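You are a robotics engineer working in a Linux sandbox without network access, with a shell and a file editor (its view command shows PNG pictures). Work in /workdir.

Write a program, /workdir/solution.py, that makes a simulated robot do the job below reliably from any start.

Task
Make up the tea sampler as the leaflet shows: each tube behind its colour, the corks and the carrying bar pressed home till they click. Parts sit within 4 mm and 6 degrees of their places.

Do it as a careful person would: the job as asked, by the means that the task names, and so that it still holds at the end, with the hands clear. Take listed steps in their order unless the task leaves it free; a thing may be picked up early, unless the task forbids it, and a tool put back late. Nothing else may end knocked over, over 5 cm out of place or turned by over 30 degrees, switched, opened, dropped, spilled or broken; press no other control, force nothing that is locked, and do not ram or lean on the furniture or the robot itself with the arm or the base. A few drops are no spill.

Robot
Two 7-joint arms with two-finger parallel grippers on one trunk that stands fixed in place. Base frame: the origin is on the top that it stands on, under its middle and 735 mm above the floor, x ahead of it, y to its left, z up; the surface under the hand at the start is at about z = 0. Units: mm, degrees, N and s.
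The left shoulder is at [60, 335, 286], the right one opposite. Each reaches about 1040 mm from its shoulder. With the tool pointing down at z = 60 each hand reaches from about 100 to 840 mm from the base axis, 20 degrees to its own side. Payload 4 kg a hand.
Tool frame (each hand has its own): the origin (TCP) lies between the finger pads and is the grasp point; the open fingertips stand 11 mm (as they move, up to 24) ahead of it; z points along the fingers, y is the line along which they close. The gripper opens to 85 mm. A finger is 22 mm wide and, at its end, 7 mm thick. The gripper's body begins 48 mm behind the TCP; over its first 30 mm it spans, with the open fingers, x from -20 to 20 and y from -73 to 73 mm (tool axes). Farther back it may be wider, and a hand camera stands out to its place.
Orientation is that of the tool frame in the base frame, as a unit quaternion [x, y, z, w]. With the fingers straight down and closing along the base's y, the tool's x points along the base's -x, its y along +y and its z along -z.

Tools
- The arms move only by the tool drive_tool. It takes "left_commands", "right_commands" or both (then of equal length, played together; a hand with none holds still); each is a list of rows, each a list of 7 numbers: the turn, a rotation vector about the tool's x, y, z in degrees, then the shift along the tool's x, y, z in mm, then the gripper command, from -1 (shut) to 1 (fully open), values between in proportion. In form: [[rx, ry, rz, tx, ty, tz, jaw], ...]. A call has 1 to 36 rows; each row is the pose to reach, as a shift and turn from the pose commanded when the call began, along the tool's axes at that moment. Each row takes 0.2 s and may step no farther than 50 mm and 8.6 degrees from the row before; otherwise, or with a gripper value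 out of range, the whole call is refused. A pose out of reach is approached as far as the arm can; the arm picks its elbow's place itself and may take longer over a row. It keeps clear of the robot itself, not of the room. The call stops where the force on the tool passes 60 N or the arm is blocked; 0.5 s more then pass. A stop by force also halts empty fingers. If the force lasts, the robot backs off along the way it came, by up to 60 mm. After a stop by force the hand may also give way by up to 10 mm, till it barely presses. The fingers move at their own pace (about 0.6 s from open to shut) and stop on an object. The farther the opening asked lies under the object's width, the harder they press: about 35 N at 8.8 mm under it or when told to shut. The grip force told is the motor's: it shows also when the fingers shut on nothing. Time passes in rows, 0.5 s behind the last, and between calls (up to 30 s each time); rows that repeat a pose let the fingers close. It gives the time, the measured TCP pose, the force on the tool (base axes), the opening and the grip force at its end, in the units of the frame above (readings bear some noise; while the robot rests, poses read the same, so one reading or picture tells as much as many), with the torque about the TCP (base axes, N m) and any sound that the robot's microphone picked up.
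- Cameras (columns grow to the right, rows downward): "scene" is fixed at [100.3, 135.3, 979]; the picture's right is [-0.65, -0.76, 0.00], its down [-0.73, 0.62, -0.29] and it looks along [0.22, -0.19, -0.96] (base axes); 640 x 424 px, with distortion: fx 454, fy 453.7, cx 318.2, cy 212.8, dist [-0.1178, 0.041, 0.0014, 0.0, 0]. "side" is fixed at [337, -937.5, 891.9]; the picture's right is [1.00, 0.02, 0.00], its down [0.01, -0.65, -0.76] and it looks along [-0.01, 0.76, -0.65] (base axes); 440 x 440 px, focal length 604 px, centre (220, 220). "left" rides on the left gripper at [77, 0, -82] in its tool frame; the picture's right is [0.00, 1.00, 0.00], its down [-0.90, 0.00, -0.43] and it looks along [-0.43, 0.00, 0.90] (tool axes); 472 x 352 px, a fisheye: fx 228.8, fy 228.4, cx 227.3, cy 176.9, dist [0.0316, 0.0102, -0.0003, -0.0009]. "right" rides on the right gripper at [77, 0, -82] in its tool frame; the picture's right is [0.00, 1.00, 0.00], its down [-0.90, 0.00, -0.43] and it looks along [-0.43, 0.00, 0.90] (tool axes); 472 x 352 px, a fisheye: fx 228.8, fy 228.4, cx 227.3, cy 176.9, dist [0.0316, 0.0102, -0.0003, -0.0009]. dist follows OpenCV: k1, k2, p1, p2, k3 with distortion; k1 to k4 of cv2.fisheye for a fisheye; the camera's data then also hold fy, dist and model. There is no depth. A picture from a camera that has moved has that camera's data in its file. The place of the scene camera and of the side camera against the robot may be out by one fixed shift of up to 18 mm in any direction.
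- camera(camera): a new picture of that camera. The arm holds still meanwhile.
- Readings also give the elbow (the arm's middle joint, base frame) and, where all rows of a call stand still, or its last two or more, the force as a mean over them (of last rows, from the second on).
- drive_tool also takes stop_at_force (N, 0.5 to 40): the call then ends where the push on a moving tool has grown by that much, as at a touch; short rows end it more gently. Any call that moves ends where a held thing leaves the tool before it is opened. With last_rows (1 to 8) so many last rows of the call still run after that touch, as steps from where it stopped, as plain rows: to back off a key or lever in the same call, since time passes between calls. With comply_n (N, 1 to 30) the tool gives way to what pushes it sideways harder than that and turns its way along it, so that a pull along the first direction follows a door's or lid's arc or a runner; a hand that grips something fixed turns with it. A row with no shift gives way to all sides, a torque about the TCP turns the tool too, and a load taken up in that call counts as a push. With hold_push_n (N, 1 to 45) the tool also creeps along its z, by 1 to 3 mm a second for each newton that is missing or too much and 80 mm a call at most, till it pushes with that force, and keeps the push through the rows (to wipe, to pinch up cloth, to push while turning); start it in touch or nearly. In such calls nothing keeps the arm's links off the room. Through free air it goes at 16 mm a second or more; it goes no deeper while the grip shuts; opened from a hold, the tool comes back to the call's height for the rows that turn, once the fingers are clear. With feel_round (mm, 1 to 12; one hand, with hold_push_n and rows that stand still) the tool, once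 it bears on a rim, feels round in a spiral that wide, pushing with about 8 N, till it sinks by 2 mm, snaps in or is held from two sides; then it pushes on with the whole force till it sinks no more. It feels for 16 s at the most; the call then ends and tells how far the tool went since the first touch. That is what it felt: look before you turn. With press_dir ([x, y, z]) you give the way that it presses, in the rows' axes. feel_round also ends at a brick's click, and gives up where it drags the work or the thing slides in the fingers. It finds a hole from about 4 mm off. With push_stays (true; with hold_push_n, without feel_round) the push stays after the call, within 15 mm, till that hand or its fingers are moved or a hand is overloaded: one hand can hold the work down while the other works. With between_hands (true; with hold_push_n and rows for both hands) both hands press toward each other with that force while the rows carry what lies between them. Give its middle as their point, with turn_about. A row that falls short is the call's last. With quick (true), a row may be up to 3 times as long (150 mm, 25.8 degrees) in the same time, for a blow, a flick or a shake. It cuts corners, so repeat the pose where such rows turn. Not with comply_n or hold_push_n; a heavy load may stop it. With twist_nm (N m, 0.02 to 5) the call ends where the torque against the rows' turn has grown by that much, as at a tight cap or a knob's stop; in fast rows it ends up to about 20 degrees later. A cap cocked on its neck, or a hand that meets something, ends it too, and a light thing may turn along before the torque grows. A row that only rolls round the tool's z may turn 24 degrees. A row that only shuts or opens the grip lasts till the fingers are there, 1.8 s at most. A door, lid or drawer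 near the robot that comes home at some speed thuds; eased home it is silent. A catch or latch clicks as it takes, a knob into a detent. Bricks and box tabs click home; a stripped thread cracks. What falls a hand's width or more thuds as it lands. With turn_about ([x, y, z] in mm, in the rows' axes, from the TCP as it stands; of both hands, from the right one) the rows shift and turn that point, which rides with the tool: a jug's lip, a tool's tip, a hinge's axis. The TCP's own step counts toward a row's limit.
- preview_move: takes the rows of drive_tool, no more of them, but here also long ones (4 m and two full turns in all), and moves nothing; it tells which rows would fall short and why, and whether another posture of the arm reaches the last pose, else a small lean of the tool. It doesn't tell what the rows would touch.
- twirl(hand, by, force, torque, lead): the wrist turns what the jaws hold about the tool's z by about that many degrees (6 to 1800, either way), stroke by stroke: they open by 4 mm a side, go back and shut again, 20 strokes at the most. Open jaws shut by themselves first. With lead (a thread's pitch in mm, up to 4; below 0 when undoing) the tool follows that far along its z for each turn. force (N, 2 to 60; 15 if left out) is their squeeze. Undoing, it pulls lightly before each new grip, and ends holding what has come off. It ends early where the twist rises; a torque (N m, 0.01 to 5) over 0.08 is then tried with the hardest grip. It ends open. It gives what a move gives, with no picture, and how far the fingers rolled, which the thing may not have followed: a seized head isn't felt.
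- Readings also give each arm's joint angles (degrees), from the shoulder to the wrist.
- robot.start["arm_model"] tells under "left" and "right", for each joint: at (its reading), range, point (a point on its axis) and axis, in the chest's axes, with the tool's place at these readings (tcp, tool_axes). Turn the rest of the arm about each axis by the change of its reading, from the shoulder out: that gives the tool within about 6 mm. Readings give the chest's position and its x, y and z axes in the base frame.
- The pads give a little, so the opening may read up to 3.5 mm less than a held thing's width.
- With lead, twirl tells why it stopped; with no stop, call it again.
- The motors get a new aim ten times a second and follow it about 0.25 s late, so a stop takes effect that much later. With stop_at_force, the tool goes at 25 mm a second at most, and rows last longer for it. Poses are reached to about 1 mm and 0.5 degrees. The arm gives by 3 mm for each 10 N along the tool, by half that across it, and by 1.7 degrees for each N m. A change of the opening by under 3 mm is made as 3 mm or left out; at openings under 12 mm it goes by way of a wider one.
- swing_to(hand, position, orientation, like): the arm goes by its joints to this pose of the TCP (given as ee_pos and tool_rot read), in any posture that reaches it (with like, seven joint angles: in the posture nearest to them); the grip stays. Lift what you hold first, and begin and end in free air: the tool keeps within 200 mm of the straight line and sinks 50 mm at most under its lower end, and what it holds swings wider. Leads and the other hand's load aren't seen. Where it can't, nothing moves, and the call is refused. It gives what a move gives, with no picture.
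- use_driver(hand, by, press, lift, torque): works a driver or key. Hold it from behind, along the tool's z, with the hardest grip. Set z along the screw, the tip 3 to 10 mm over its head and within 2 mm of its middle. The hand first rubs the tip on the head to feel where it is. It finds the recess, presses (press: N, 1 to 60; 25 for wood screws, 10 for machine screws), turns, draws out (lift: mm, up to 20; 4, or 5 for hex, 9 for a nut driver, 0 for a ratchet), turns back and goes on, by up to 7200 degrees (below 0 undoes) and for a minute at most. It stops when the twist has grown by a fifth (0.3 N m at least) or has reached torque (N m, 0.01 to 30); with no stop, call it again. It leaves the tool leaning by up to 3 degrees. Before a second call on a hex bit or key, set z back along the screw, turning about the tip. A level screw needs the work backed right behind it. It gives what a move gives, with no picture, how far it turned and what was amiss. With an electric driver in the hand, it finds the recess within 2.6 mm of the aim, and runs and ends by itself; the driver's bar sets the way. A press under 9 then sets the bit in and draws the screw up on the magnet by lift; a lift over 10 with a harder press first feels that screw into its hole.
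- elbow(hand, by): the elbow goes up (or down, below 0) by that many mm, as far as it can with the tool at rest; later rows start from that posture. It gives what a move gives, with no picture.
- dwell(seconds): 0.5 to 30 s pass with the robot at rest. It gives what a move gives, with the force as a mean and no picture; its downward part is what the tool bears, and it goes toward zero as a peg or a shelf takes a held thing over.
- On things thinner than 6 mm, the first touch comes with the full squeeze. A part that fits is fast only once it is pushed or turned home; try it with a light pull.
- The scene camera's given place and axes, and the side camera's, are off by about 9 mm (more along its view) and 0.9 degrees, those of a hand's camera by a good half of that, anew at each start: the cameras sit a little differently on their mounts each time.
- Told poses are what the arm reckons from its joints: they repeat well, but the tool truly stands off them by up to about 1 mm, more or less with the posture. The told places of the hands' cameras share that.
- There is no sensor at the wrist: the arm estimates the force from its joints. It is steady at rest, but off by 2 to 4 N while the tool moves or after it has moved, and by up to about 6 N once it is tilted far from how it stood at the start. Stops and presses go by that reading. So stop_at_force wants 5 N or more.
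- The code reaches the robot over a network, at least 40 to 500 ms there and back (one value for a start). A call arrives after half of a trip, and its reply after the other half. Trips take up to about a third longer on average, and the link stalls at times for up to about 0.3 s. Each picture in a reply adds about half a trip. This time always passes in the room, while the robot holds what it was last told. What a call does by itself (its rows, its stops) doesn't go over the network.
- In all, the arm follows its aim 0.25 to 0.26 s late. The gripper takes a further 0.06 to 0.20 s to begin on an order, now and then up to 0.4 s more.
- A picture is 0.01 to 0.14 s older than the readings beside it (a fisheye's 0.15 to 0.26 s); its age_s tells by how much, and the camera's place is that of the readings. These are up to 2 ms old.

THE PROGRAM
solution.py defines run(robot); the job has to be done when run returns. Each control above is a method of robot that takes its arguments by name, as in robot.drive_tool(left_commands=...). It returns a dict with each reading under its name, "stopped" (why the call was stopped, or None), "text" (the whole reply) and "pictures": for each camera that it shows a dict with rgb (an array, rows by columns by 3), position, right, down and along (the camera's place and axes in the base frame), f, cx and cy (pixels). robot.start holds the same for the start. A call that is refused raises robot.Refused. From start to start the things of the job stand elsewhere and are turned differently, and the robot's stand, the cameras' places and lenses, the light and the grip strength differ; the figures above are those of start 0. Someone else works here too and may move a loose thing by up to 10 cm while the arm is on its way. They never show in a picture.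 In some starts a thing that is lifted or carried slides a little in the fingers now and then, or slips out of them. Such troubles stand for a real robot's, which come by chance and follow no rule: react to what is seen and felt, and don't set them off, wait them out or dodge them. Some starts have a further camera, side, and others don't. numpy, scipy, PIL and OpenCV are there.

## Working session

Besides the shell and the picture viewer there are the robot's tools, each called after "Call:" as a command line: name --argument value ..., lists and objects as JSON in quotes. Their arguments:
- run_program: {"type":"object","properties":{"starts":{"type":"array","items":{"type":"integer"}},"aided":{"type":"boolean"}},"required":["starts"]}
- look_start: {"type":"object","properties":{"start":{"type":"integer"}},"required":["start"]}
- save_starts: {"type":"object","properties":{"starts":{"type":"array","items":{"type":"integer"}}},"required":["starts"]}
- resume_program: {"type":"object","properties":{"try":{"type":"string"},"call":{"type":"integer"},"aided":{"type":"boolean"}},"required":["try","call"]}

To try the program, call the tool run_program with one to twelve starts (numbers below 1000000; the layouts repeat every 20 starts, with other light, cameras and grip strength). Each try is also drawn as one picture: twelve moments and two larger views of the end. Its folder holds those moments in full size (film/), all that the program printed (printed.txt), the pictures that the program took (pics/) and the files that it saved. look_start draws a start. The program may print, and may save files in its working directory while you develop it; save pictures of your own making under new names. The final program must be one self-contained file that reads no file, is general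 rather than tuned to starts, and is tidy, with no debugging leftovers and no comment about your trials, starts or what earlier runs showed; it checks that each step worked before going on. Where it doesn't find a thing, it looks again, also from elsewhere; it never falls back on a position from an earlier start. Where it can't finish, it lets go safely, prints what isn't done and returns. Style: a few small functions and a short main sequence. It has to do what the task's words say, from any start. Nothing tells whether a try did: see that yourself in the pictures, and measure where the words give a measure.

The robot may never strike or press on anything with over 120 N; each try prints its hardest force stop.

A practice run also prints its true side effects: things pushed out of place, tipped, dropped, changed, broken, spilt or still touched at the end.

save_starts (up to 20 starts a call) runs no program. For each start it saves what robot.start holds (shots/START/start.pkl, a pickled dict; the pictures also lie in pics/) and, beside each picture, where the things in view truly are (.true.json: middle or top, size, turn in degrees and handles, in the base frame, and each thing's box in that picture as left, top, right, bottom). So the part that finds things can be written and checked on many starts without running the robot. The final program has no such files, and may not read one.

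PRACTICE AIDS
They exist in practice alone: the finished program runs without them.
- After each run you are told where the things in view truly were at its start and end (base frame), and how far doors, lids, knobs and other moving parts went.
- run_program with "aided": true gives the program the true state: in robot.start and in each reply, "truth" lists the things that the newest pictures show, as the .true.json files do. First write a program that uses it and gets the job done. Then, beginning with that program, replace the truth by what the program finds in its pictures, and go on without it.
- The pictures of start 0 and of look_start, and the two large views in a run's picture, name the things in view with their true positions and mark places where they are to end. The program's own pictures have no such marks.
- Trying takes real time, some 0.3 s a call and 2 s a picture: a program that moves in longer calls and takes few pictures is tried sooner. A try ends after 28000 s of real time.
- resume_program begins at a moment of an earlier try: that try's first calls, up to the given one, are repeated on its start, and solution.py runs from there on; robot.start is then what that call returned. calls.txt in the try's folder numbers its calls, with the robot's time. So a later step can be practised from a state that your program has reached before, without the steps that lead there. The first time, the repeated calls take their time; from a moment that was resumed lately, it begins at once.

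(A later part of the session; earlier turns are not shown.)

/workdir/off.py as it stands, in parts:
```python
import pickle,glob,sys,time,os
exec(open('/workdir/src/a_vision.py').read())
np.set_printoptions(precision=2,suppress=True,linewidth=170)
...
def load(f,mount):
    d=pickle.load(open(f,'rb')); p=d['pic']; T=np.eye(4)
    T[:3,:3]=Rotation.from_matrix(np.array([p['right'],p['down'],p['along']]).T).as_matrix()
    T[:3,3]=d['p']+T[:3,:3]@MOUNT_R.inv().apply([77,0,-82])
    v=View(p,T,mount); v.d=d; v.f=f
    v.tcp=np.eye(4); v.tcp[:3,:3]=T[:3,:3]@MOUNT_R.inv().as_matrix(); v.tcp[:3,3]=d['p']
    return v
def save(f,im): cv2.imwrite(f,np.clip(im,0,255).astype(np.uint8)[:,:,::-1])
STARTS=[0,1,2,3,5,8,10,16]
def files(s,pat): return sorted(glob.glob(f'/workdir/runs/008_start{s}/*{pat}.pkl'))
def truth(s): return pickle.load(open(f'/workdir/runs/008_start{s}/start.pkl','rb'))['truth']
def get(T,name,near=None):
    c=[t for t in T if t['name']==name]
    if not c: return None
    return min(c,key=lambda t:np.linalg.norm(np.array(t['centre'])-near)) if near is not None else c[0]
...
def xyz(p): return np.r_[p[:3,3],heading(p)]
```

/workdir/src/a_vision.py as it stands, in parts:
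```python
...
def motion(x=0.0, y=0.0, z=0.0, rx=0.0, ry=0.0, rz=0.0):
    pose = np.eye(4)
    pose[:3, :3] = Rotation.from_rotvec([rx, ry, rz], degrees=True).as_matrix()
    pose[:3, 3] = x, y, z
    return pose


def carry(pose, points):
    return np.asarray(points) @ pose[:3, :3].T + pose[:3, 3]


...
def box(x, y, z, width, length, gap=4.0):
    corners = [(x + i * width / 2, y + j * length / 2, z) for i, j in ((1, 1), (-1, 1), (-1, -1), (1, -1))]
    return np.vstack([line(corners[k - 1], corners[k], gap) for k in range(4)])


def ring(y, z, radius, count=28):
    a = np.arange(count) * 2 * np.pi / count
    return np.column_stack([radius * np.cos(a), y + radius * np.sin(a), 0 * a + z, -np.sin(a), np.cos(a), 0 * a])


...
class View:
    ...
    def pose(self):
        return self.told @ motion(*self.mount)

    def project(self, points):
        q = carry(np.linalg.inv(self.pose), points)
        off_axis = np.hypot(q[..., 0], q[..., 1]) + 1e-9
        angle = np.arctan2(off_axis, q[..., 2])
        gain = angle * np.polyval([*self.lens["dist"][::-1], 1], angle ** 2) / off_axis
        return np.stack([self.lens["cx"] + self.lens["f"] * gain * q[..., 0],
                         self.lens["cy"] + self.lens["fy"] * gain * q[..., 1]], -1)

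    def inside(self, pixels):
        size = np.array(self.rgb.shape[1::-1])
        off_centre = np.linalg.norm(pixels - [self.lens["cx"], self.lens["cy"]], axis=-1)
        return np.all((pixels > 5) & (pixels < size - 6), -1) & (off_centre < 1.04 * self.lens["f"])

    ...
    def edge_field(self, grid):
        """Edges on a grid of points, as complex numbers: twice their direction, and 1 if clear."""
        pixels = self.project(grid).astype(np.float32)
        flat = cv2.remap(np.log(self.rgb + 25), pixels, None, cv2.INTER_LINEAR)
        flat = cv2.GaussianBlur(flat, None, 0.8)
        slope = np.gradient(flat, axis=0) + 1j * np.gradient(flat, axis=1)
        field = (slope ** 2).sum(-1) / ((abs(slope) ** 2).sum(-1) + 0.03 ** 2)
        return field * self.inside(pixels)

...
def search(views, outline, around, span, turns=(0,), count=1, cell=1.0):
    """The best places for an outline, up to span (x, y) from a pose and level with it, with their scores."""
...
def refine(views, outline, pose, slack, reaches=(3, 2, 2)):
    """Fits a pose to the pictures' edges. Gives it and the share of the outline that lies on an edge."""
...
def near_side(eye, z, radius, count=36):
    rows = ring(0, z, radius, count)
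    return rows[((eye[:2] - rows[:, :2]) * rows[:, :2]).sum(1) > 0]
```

View /workdir/v/a.png

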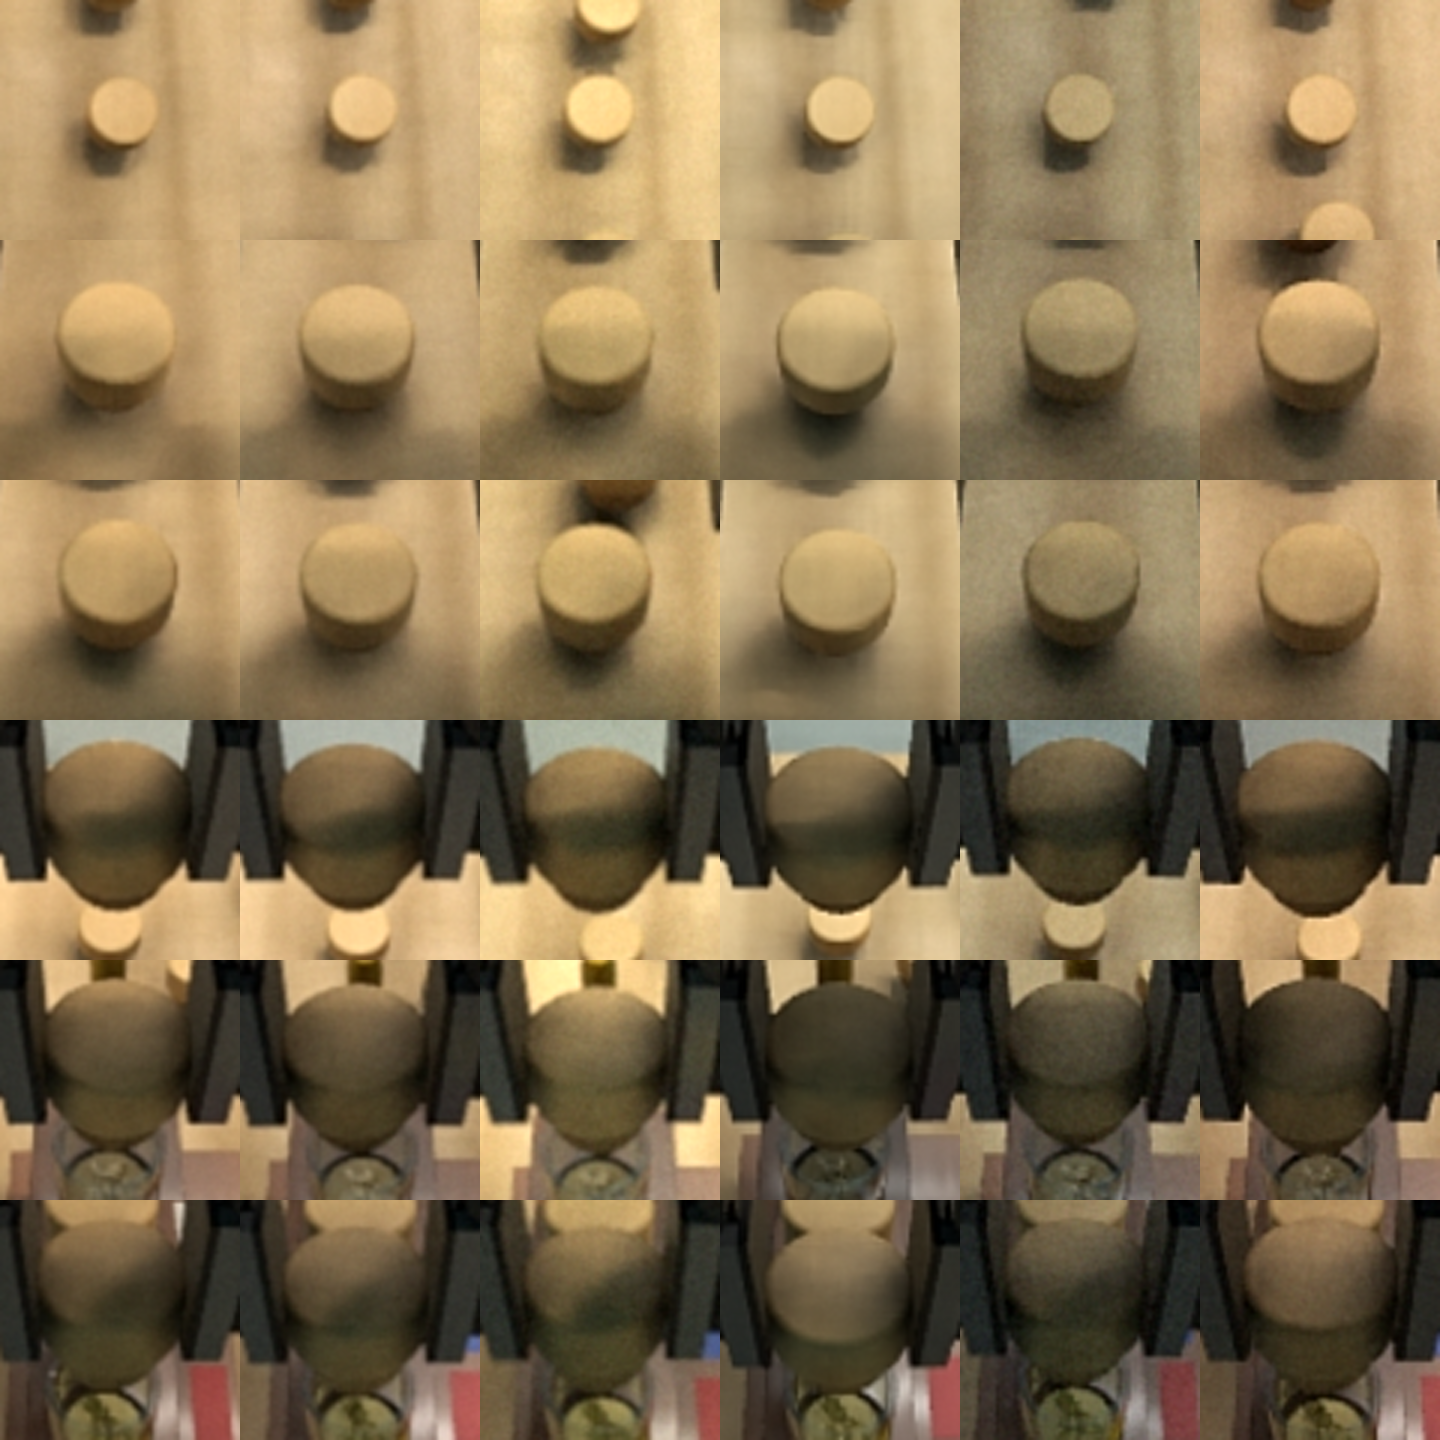

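```bash
cd /workdir && cat > o4.py <<'E'
from off import *
cal=pickle.load(open('cal.pkl','rb'))
def tube_a(eye):
    if eye[2]>5e3: return np.vstack([ring(0,-24,12.7),ring(0,-42,12.7)])
    return np.vstack([near_side(eye,-24,12.7),near_side(eye,-42,12.7)])
def tube_b(eye): return np.vstack([ring(0,-24,12.7),ring(0,-42,12.7),ring(0,-73,13.3)])
def tube_c(eye): return np.vstack([ring(0,-24,12.7),ring(0,-42,12.7),ring(0,0,12.3)])
def cork(eye): return ring(0,-1,12.9,36)
names=['green','yellow','red','blue','white']
for s in STARTS:
    m,rack=cal[s,'l']; V=[load(f,m) for f in files(s,'l_stand')]
    TT=np.array([get(truth(s),c+' tea tube')['centre'][:2] for c in names])
    o=''
    for sh in (tube_a,tube_b,tube_c):
        c=search(V,sh,motion(rack[0,3]-80,rack[1,3]+260,104),(130,130),count=8)
        o+=' | '+' '.join(f"{int(sc*100)}{'' if np.linalg.norm(TT-p[:2,3],axis=1).min()<2.5 else 'x'}" for p,sc in c)
    print(s,o)
for s in STARTS:
    m,rack=cal[s,'r']; 
    TT=np.array([t['centre'][:2] for t in truth(s) if t['name']=='cork'])
    o=''
    for fs in (files(s,'r_cal')[:1],files(s,'r_corks')[:1],files(s,'r_cal')[:1]+files(s,'r_corks')[:1]):
        if not fs: continue
        V=[load(f,m) for f in fs]
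        c=search(V,cork,motion(rack[0,3]-80,rack[1,3]-270,35),(150,120),count=8)
        o+=' | '+' '.join(f"{int(sc*100)}{'' if np.linalg.norm(TT-p[:2,3],axis=1).min()<3.5 else 'x'}" for p,sc in c)
    print(s,o)
def bar(eye): return box(0,0,-1.2,16.8,260,3)
for s in STARTS:
    m,rack=cal[s,'r']; o=''
    for name,sh,z,fs in (('hole plate',plate_outline,25,files(s,'r_cal')[3:]),('hole plate',plate_outline,25,files(s,'r_cal')[:1]),('carrying bar',bar,34,files(s,'r_bar')),('carrying bar',bar,34,files(s,'r_cal')[:1])):
        if not fs: continue
        V=[load(f,m) for f in fs]; t=get(truth(s),name)
        t0=time.time()
        c=search(V,sh,motion(rack[0,3]-130,rack[1,3],z),(110,130),np.arange(-30,30.1,1.5),count=2,cell=1.5)
        p,su=refine(V,sh,c[0][0],[9,9,0,0,0,3])
        o+=f" | {c[0][1]:.2f} {c[1][1]:.2f} {(xyz(p)-[*t['centre'][:2],z,t['yaw']%180-90])[[0,1,3]]} {su:.2f}"
    print(s,o,round(time.time()-t0,1))
E
python3 o4.py
```

```text
0  | 55 55 54 54x 51 26x 24x 23x | 55 52 51 50 45 23x 20x 20x | 61 59 52 45 43 20x 18x 18x
1  | 57 54 54 53 49 28x 26x 22x | 53 49 49 49 44 22x 21x 20x | 62 61 54 46 41 23x 21x 21x
2  | 61 58 57 54 53 27x 23x 22x | 58 51 51 48 45 21x 21x 21x | 65 62 55 49 44 22x 19x 19x
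3  | 58 56 53 51 48 27x 22x 22x | 56 52 50 49 43 24x 20x 20x | 60 59 54 44 41 20x 19x 17x
5  | 59x 57 55 54 49 25x 21x 20x | 54 54 52 49 44 22x 20x 17x | 60 58 53 43 39 20x 19x 18x
8  | 59x 58 57 53 48 27x 23x 23x | 53 50 49 48 44 20x 19x 19x | 62 57 52 45 41 21x 20x 19x
10  | 66 57 56 55 52 27x 21x 21x | 61 53 52 49 47 23x 21x 19x | 67 64 56 46 44 20x 19x 18x
16  | 57 55x 54 50 46 27x 21x 21x | 51 50 49 49 41 23x 21x 21x | 60 59 49 41 37 20x 20x 19x
0  | 84 83 74 73x 70x 68x 62x 49x | 91 81 77 67 64 52x 42x 38x | 83 76 71 54 52 43x 40x 31x
1  | 84 77 73x 70 66x 65 64x 60x | 90 81 81 66 53x 52 40x 37x | 82 72 72 63 54 46x 37x 34x
2  | 85 82 78 73x 69x 63 61x 51 | 90 88 71 68 66 49x 40x 39x | 85 84 73 62 60 40x 37x 37x
3  | 84 79 70 70x 68x 66x 59x 50x | 91 84 71 70 59 45x 40x 35x | 86 76 75 59 51 42x 39x 37x
5  | 89 79 74 70x 70x 68 62x 55x | 89 79 74 70x 70x 68 62x 55x
8  | 88 86 82 71x 68 66x 63x 56x | 88 86 82 71x 68 66x 63x 56x
10  | 88 83 77 71x 71x 70 69x 60 | 92 84 84 70 69 41x 36x 35x | 90 79 77 75 65 43x 33x 33x
16  | 90 86 79 74x 72x 70x 67 59x | 93 89 86 83 68 40x 35x 31x | 90 89 82 75 64 40x 40x 37x
0  | 0.83 0.60 [ 0.25  1.17 -0.45] 0.87 | 0.70 0.51 [ 0.08  0.65 -0.66] 0.73 | 0.83 0.71 [-0.69  0.05 -0.6 ] 0.81 | 0.92 0.81 [ 0.02  1.38 -0.61] 0.99 0.6
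1  | 0.85 0.59 [-0.06 -0.1   0.23] 0.90 | 0.70 0.51 [ 0.   -0.78  0.27] 0.70 | 0.83 0.78 [-0.67 -0.77 -0.04] 0.81 | 0.90 0.80 [ 0.02 -1.03  0.04] 0.99 0.5
2  | 0.83 0.58 [0.76 0.48 0.23] 0.82 | 0.73 0.50 [0.39 0.06 0.35] 0.82 | 0.81 0.75 [-1.09  0.19  0.08] 0.80 | 0.89 0.78 [ 0.22 -0.33  0.23] 0.98 0.5
3  | 0.77 0.58 [ 0.37 -0.76  0.2 ] 0.87 | 0.70 0.53 [ 0.   -0.82  0.19] 0.71 | 0.83 0.71 [-0.61 -0.89 -0.21] 0.84 | 0.91 0.79 [-0.18 -0.57  0.01] 0.97 0.5
5  | 0.82 0.63 [ 1.04  0.88 -0.66] 0.68 | 0.75 0.51 [ 0.15  0.45 -0.06] 0.70 | 0.91 0.80 [-0.08 -0.59  0.25] 0.98 0.5
8  | 0.81 0.58 [-0.46  0.56  0.74] 0.92 | 0.74 0.51 [-0.59 -0.01  0.75] 0.77 | 0.91 0.80 [-0.76 -0.59  0.51] 0.99 0.5
10  | 0.83 0.57 [0.01 0.53 0.07] 0.90 | 0.71 0.50 [0.07 0.25 0.05] 0.73 | 0.82 0.72 [-0.85 -0.3  -0.05] 0.83 | 0.92 0.81 [0.09 0.19 0.16] 0.99 0.5
16  | 0.80 0.54 [-0.77  0.55 -0.12] 0.87 | 0.71 0.49 [-0.87  0.33 -0.01] 0.73 | 0.81 0.75 [-1.8   0.02 -0.26] 0.77 | 0.92 0.81 [-1.    0.5  -0.08] 0.99 0.5
```

```bash
cd /workdir && cat > o5.py <<'E'
import off
from off import *
cal=pickle.load(open('cal.pkl','rb'))
src=open('src/a_vision.py').read()
def cork(eye): return ring(0,-1,12.9,36)
for eps in (0.03,0.015,0.008):
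  exec(src.replace('0.03 ** 2',f'{eps} ** 2'),off.__dict__)
  print(eps)
  for s in (0,1,2,3,10,16):
    m,rack=cal[s,'r']; o=''
    for k in (0,4):
        V=[off.load(files(s,'r_corks')[k],m)]
        TT=np.array([t['centre'][:2] for t in V[0].d['truth'] if t['name']=='cork' and t['centre'][2]<40])
        c=off.search(V,cork,motion(rack[0,3]-80,rack[1,3]-270,35),(150,120),count=7 if k==0 else 3)
        o+=' | '+' '.join(f"{int(sc*100)}/{int(100*off.refine(V,cork,p,[5,5,0,0,0,0],(2,2))[1])}{'' if np.linalg.norm(TT-p[:2,3],axis=1).min()<3.5 else 'x'+str((p[:2,3]-rack[:2,3]).astype(int))}" for p,sc in c)
    print(s,o)
E
python3 o5.py
```

```text
0.03
0  | 91/100 81/88 77/91 67/75 64/86 52/58x[-110 -300] 42/33x[ -99 -179] | 64/86 51/58x[-110 -300] 40/36x[-214 -379]
1  | 90/100 81/100 81/86 66/83 53/55x[-111 -300] 52/61 40/38x[-205 -382] | 67/83 54/38x[-111 -300] 39/47x[  51 -384]
2  | 90/100 88/97 71/75 68/80 66/86 49/36x[-116 -285] 40/41x[  56 -390] | 71/72 38/30x[-114 -285] 38/44x[  56 -390]
3  | 91/100 84/88 71/80 70/83 59/77 45/22x[-108 -301] 40/47x[-208 -382] | 63/72 51/30x[-110 -300] 43/50x[-209 -381]
10  | 92/100 84/100 84/91 70/88 69/77 41/22x[-111 -299] 36/33x[-205 -371] | 69/94 46/33x[-109 -301] 36/38x[-205 -371]
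16  | 93/100 89/100 86/97 83/100 68/88 40/16x[-112 -299] 35/36x[-203 -387] | 69/83 44/19x[-109 -300] 36/36x[-204 -386]
0.015
0  | 96/100 89/88 85/91 74/75 74/86 59/58x[-110 -300] 56/38x[ -99 -178] | 73/86 58/58x[-110 -300] 43/30x[-214 -377]
1  | 94/100 89/86 88/100 75/83 59/55x[-111 -300] 58/61 42/50x[ -36 -195] | 76/83 61/38x[-111 -300] 48/22x[ -95 -162]
2  | 94/100 93/97 79/75 76/80 75/86 55/36x[-116 -285] 44/55x[  53 -368] | 79/72 48/41x[-114 -286] 41/44x[  56 -390]
3  | 94/100 89/88 77/80 76/83 67/77 53/22x[-108 -301] 42/33x[ -81 -218] | 71/72 57/30x[-110 -300] 46/50x[-209 -381]
10  | 96/100 92/91 90/100 77/88 77/77 47/36x[ -57 -160] 47/38x[-108 -301] | 77/94 56/33x[-109 -301] 38/22x[ -12 -150]
16  | 96/100 93/100 92/97 90/100 76/88 49/30x[-109 -301] 48/47x[ -99 -162] | 76/83 54/19x[-109 -300] 38/38x[-108 -367]
0.008
0  | 97/100 93/88 87/91 78/75 78/86 63/44x[-100 -178] 62/58x[-110 -300] | 77/86 60/58x[-110 -300] 50/25x[ -84 -257]
1  | 95/100 92/86 90/100 78/83 61/61 61/55x[-111 -300] 50/19x[-123 -222] | 80/83 67/22x[ -95 -162] 64/38x[-111 -300]
2  | 96/100 94/97 82/75 79/86 79/80 57/36x[-116 -285] 50/41x[ -98 -158] | 82/72 51/41x[-114 -286] 45/25x[ -83 -251]
3  | 95/100 91/88 79/83 79/80 69/77 55/22x[-108 -301] 52/33x[ -81 -218] | 75/72 59/30x[-110 -300] 47/27x[ -56 -173]
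10  | 97/100 94/91 92/100 80/77 80/88 59/22x[ -95 -158] 56/36x[ -57 -160] | 80/94 59/33x[-109 -301] 52/22x[ -81 -279]
16  | 97/100 94/100 94/97 92/100 78/88 56/47x[ -99 -162] 53/30x[-109 -301] | 79/83 58/30x[-107 -300] 47/44x[ -97 -175]
```

```bash
cd /workdir && cat > o6.py <<'E'
from off import *
cal=pickle.load(open('cal.pkl','rb'))
def hidden(v,P,w):
    inv=np.linalg.inv(v.tcp); eye=carry(inv,v.pose[:3,3]); q=carry(inv,P)
    tip=24-12*(w/85)**2
    out=np.zeros(q.shape[:-1],bool)
    for x in (-12,0,12):
        k=(x-eye[0])/np.minimum(q[...,0]-eye[0],-1e-6)
        side=abs(eye[1]+k*(q[...,1]-eye[1]))-w/2; back=tip-(eye[2]+k*(q[...,2]-eye[2]))
        out|=(k<1)&((back>72)|((back>0)&(side>-1)&(side<10+np.maximum(back-20,0)*1.5)))
    return out
ims=[]
for s in (1,2):
  for f,w in ((files(s,'r_corks')[0],85),(files(s,'r_hover')[0],52),(files(s,'r_hover')[2],45),(files(s,'l_over')[0],25)):
    v=load(f,cal[s,f.split('_')[-2]][0])
    g=np.stack(np.meshgrid(np.arange(-700,700,3.),np.arange(-700,700,3.),[0.]),-1)[:,:,0].reshape(-1,3)
    P=carry(v.tcp,g+[0,0,200]); P=P[hidden(v,P,w)]; u=v.project(P); u=u[v.inside(u)].astype(int)
    im=v.rgb*1.3; im[u[:,1],u[:,0],0]+=90; ims.append(im[::-1,::-1])
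save('v/a.png',np.vstack([np.hstack(ims[:4]),np.hstack(ims[4:])]))
E
python3 o6.py
```

```text
(no output)
```

View /workdir/v/a.png

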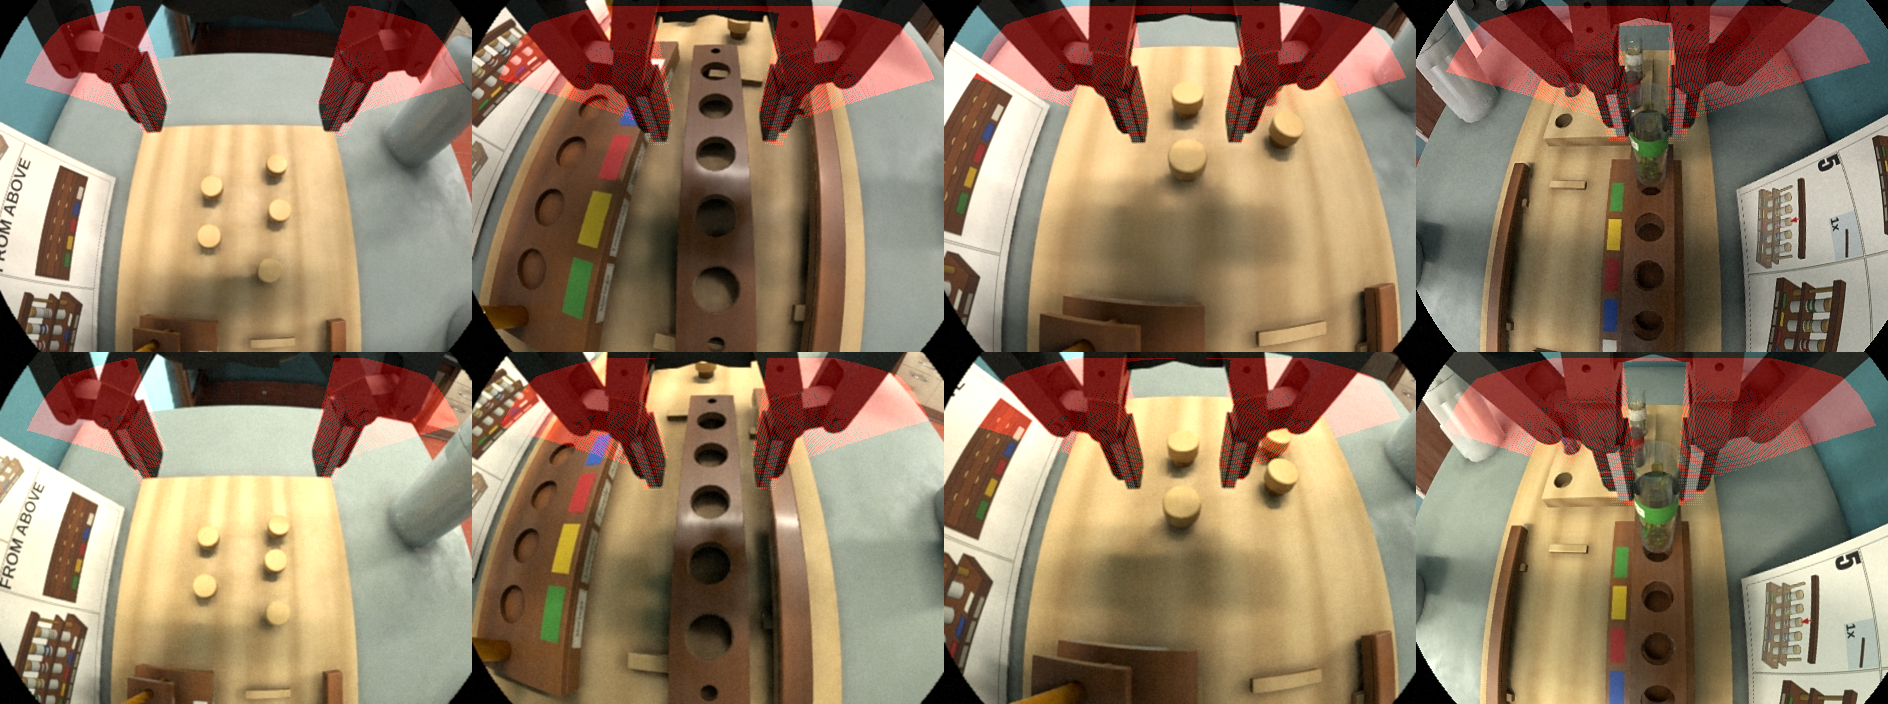

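```bash
cd /workdir && df -h . | tail -1; du -sh runs; grep -h -o "\['.*\]$" runs/008_start*/printed.txt | sed 's/[-0-9.]\+/N/g' | sort | uniq -c | sort -rn | head -20; ls runs/008_start0/pics | head -5; head -c 600 runs/008_start0/calls.txt; grep -n "left the tool" -B3 -A2 runs/008_start[58]/printed.txt | cut -c1-330
```

```text
/dev/vda        252G  2.0G   80G   3% /
494M	runs
     36 ['heard: snap']
      2 ['stopped in row N (right hand): the held thing left the tool; the commanded pose is now the measured one']
000_left.json
000_left.png
000_right.json
000_right.png
000_scene.json
1 1.7 s drive_tool
2 3.2 s drive_tool
3 3.4 s camera
4 5.1 s drive_tool
5 5.3 s camera
6 7.8 s drive_tool
7 8.0 s camera
8 10.3 s drive_tool
9 10.6 s camera
10 13.0 s drive_tool
11 14.0 s elbow
12 14.2 s camera
13 17.7 s drive_tool
14 17.9 s camera
15 21.4 s drive_tool
16 23.7 s drive_tool
17 23.9 s camera
18 25.6 s drive_tool
19 25.8 s camera
20 28.2 s drive_tool
21 28.5 s camera
22 30.7 s drive_tool
23 30.9 s camera
24 32.6 s drive_tool
25 34.3 s drive_tool
26 34.5 s camera
27 37.2 s drive_tool
28 39.0 s drive_tool
29 39.2 s camera
30 40.7 s drive_tool
31 42.5 s drive_tool
32 42.7 s camera
3runs/008_start5/printed.txt-18-r [330.   9.  37.] e [0.1 0.2 0. ] [ 0.   -0.16 -0.03] F [1.0, -0.8, 0.6] T [0.08, 0.22, 0.02] w 52.4 g 0.1 el [282.8, -166.9, 603.0] t 42.0 []
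runs/008_start5/printed.txt-19-r [330.   9.  37.] e [0.3 0.3 0.4] [ 0.08 -0.08 -0.03] F [0.9, -0.8, 0.6] T [0.09, 0.21, 0.04] w 44.0 g 36.8 el [282.8, -166.9, 603.0] t 43.7 []
runs/008_start5/printed.txt-20-## grip hole plate ([330.0, 9.0, 18.0], array([ -0.3,  -0.3, -19.4]), -89.0, 2)
runs/008_start5/printed.txt:21:r [330.   9.  67.] e [ 0.6 -0.4  0. ] [ 0.16 -0.16 -0.19] F [0.6, -0.1, 0.3] T [-0.02, 0.2, 0.04] w 5.2 g 2.9 el [272.0, -184.1, 619.0] t 45.8 ['stopped in row 3 (right hand): the held thing left the tool; the commanded pose is now the measured one']
runs/008_start5/printed.txt-22-r [330.   9. 185.] e [0.1 0.  0.2] [ 0.08 -0.08 -0.16] F [-1.5, -1.0, -0.3] T [-0.02, -0.18, 0.02] w 0.0 g 30.0 el [224.9, -237.1, 661.9] t 47.5 []
runs/008_start5/printed.txt-23-## lift hole plate ([332.0, 10.0, 18.0], array([   1.9,    1. , -167.2]), -89.0, 2)
--
runs/008_start8/printed.txt-19-r [261.  63.  34.] e [-0.1 -0.6  0.1] [-0.09  0.07  0.01] F [0.6, 0.5, -2.0] T [0.08, 0.06, 0.05] w 43.9 g 29.0 el [219.1, -107.2, 604.9] t 34.5 []
runs/008_start8/printed.txt-20-## grip hole plate ([261.0, 62.0, 21.0], array([  0.1,  -0.4, -13.1]), 99.0, 0)
runs/008_start8/printed.txt-21-r [261.  63.  64.] e [-0.1  0.  -0.4] [-0.09  0.07  0.01] F [2.5, 0.9, -1.3] T [-0.12, 0.33, 0.04] w 34.7 g 1.2 el [211.9, -124.8, 620.0] t 35.9 []
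runs/008_start8/printed.txt:22:r [261.   63.   64.7] e [-0.1 -0.2  0. ] [-0.08  0.08  9.01] F [3.3, 0.6, 0.1] T [0.05, 0.47, 0.08] w 0.0 g 23.0 el [211.0, -125.0, 621.0] t 36.3 ['stopped in row 1 (right hand): the held thing left the tool; the commanded pose is now the measured one']
runs/008_start8/printed.txt-23-## lift hole plate ([263.0, 62.0, 21.0], array([  2.1,  -0.8, -43.7]), 99.0, 0)
runs/008_start8/printed.txt-24-r [371.2  46.  185. ] e [ 1.2 17.1 -0.2] [0.   0.   9.01] F [0.1, 0.4, -1.2] T [-0.04, -0.07, 0.0] w 0.0 g 23.2 el [232.9, -179.1, 639.0] t 38.4 []
```

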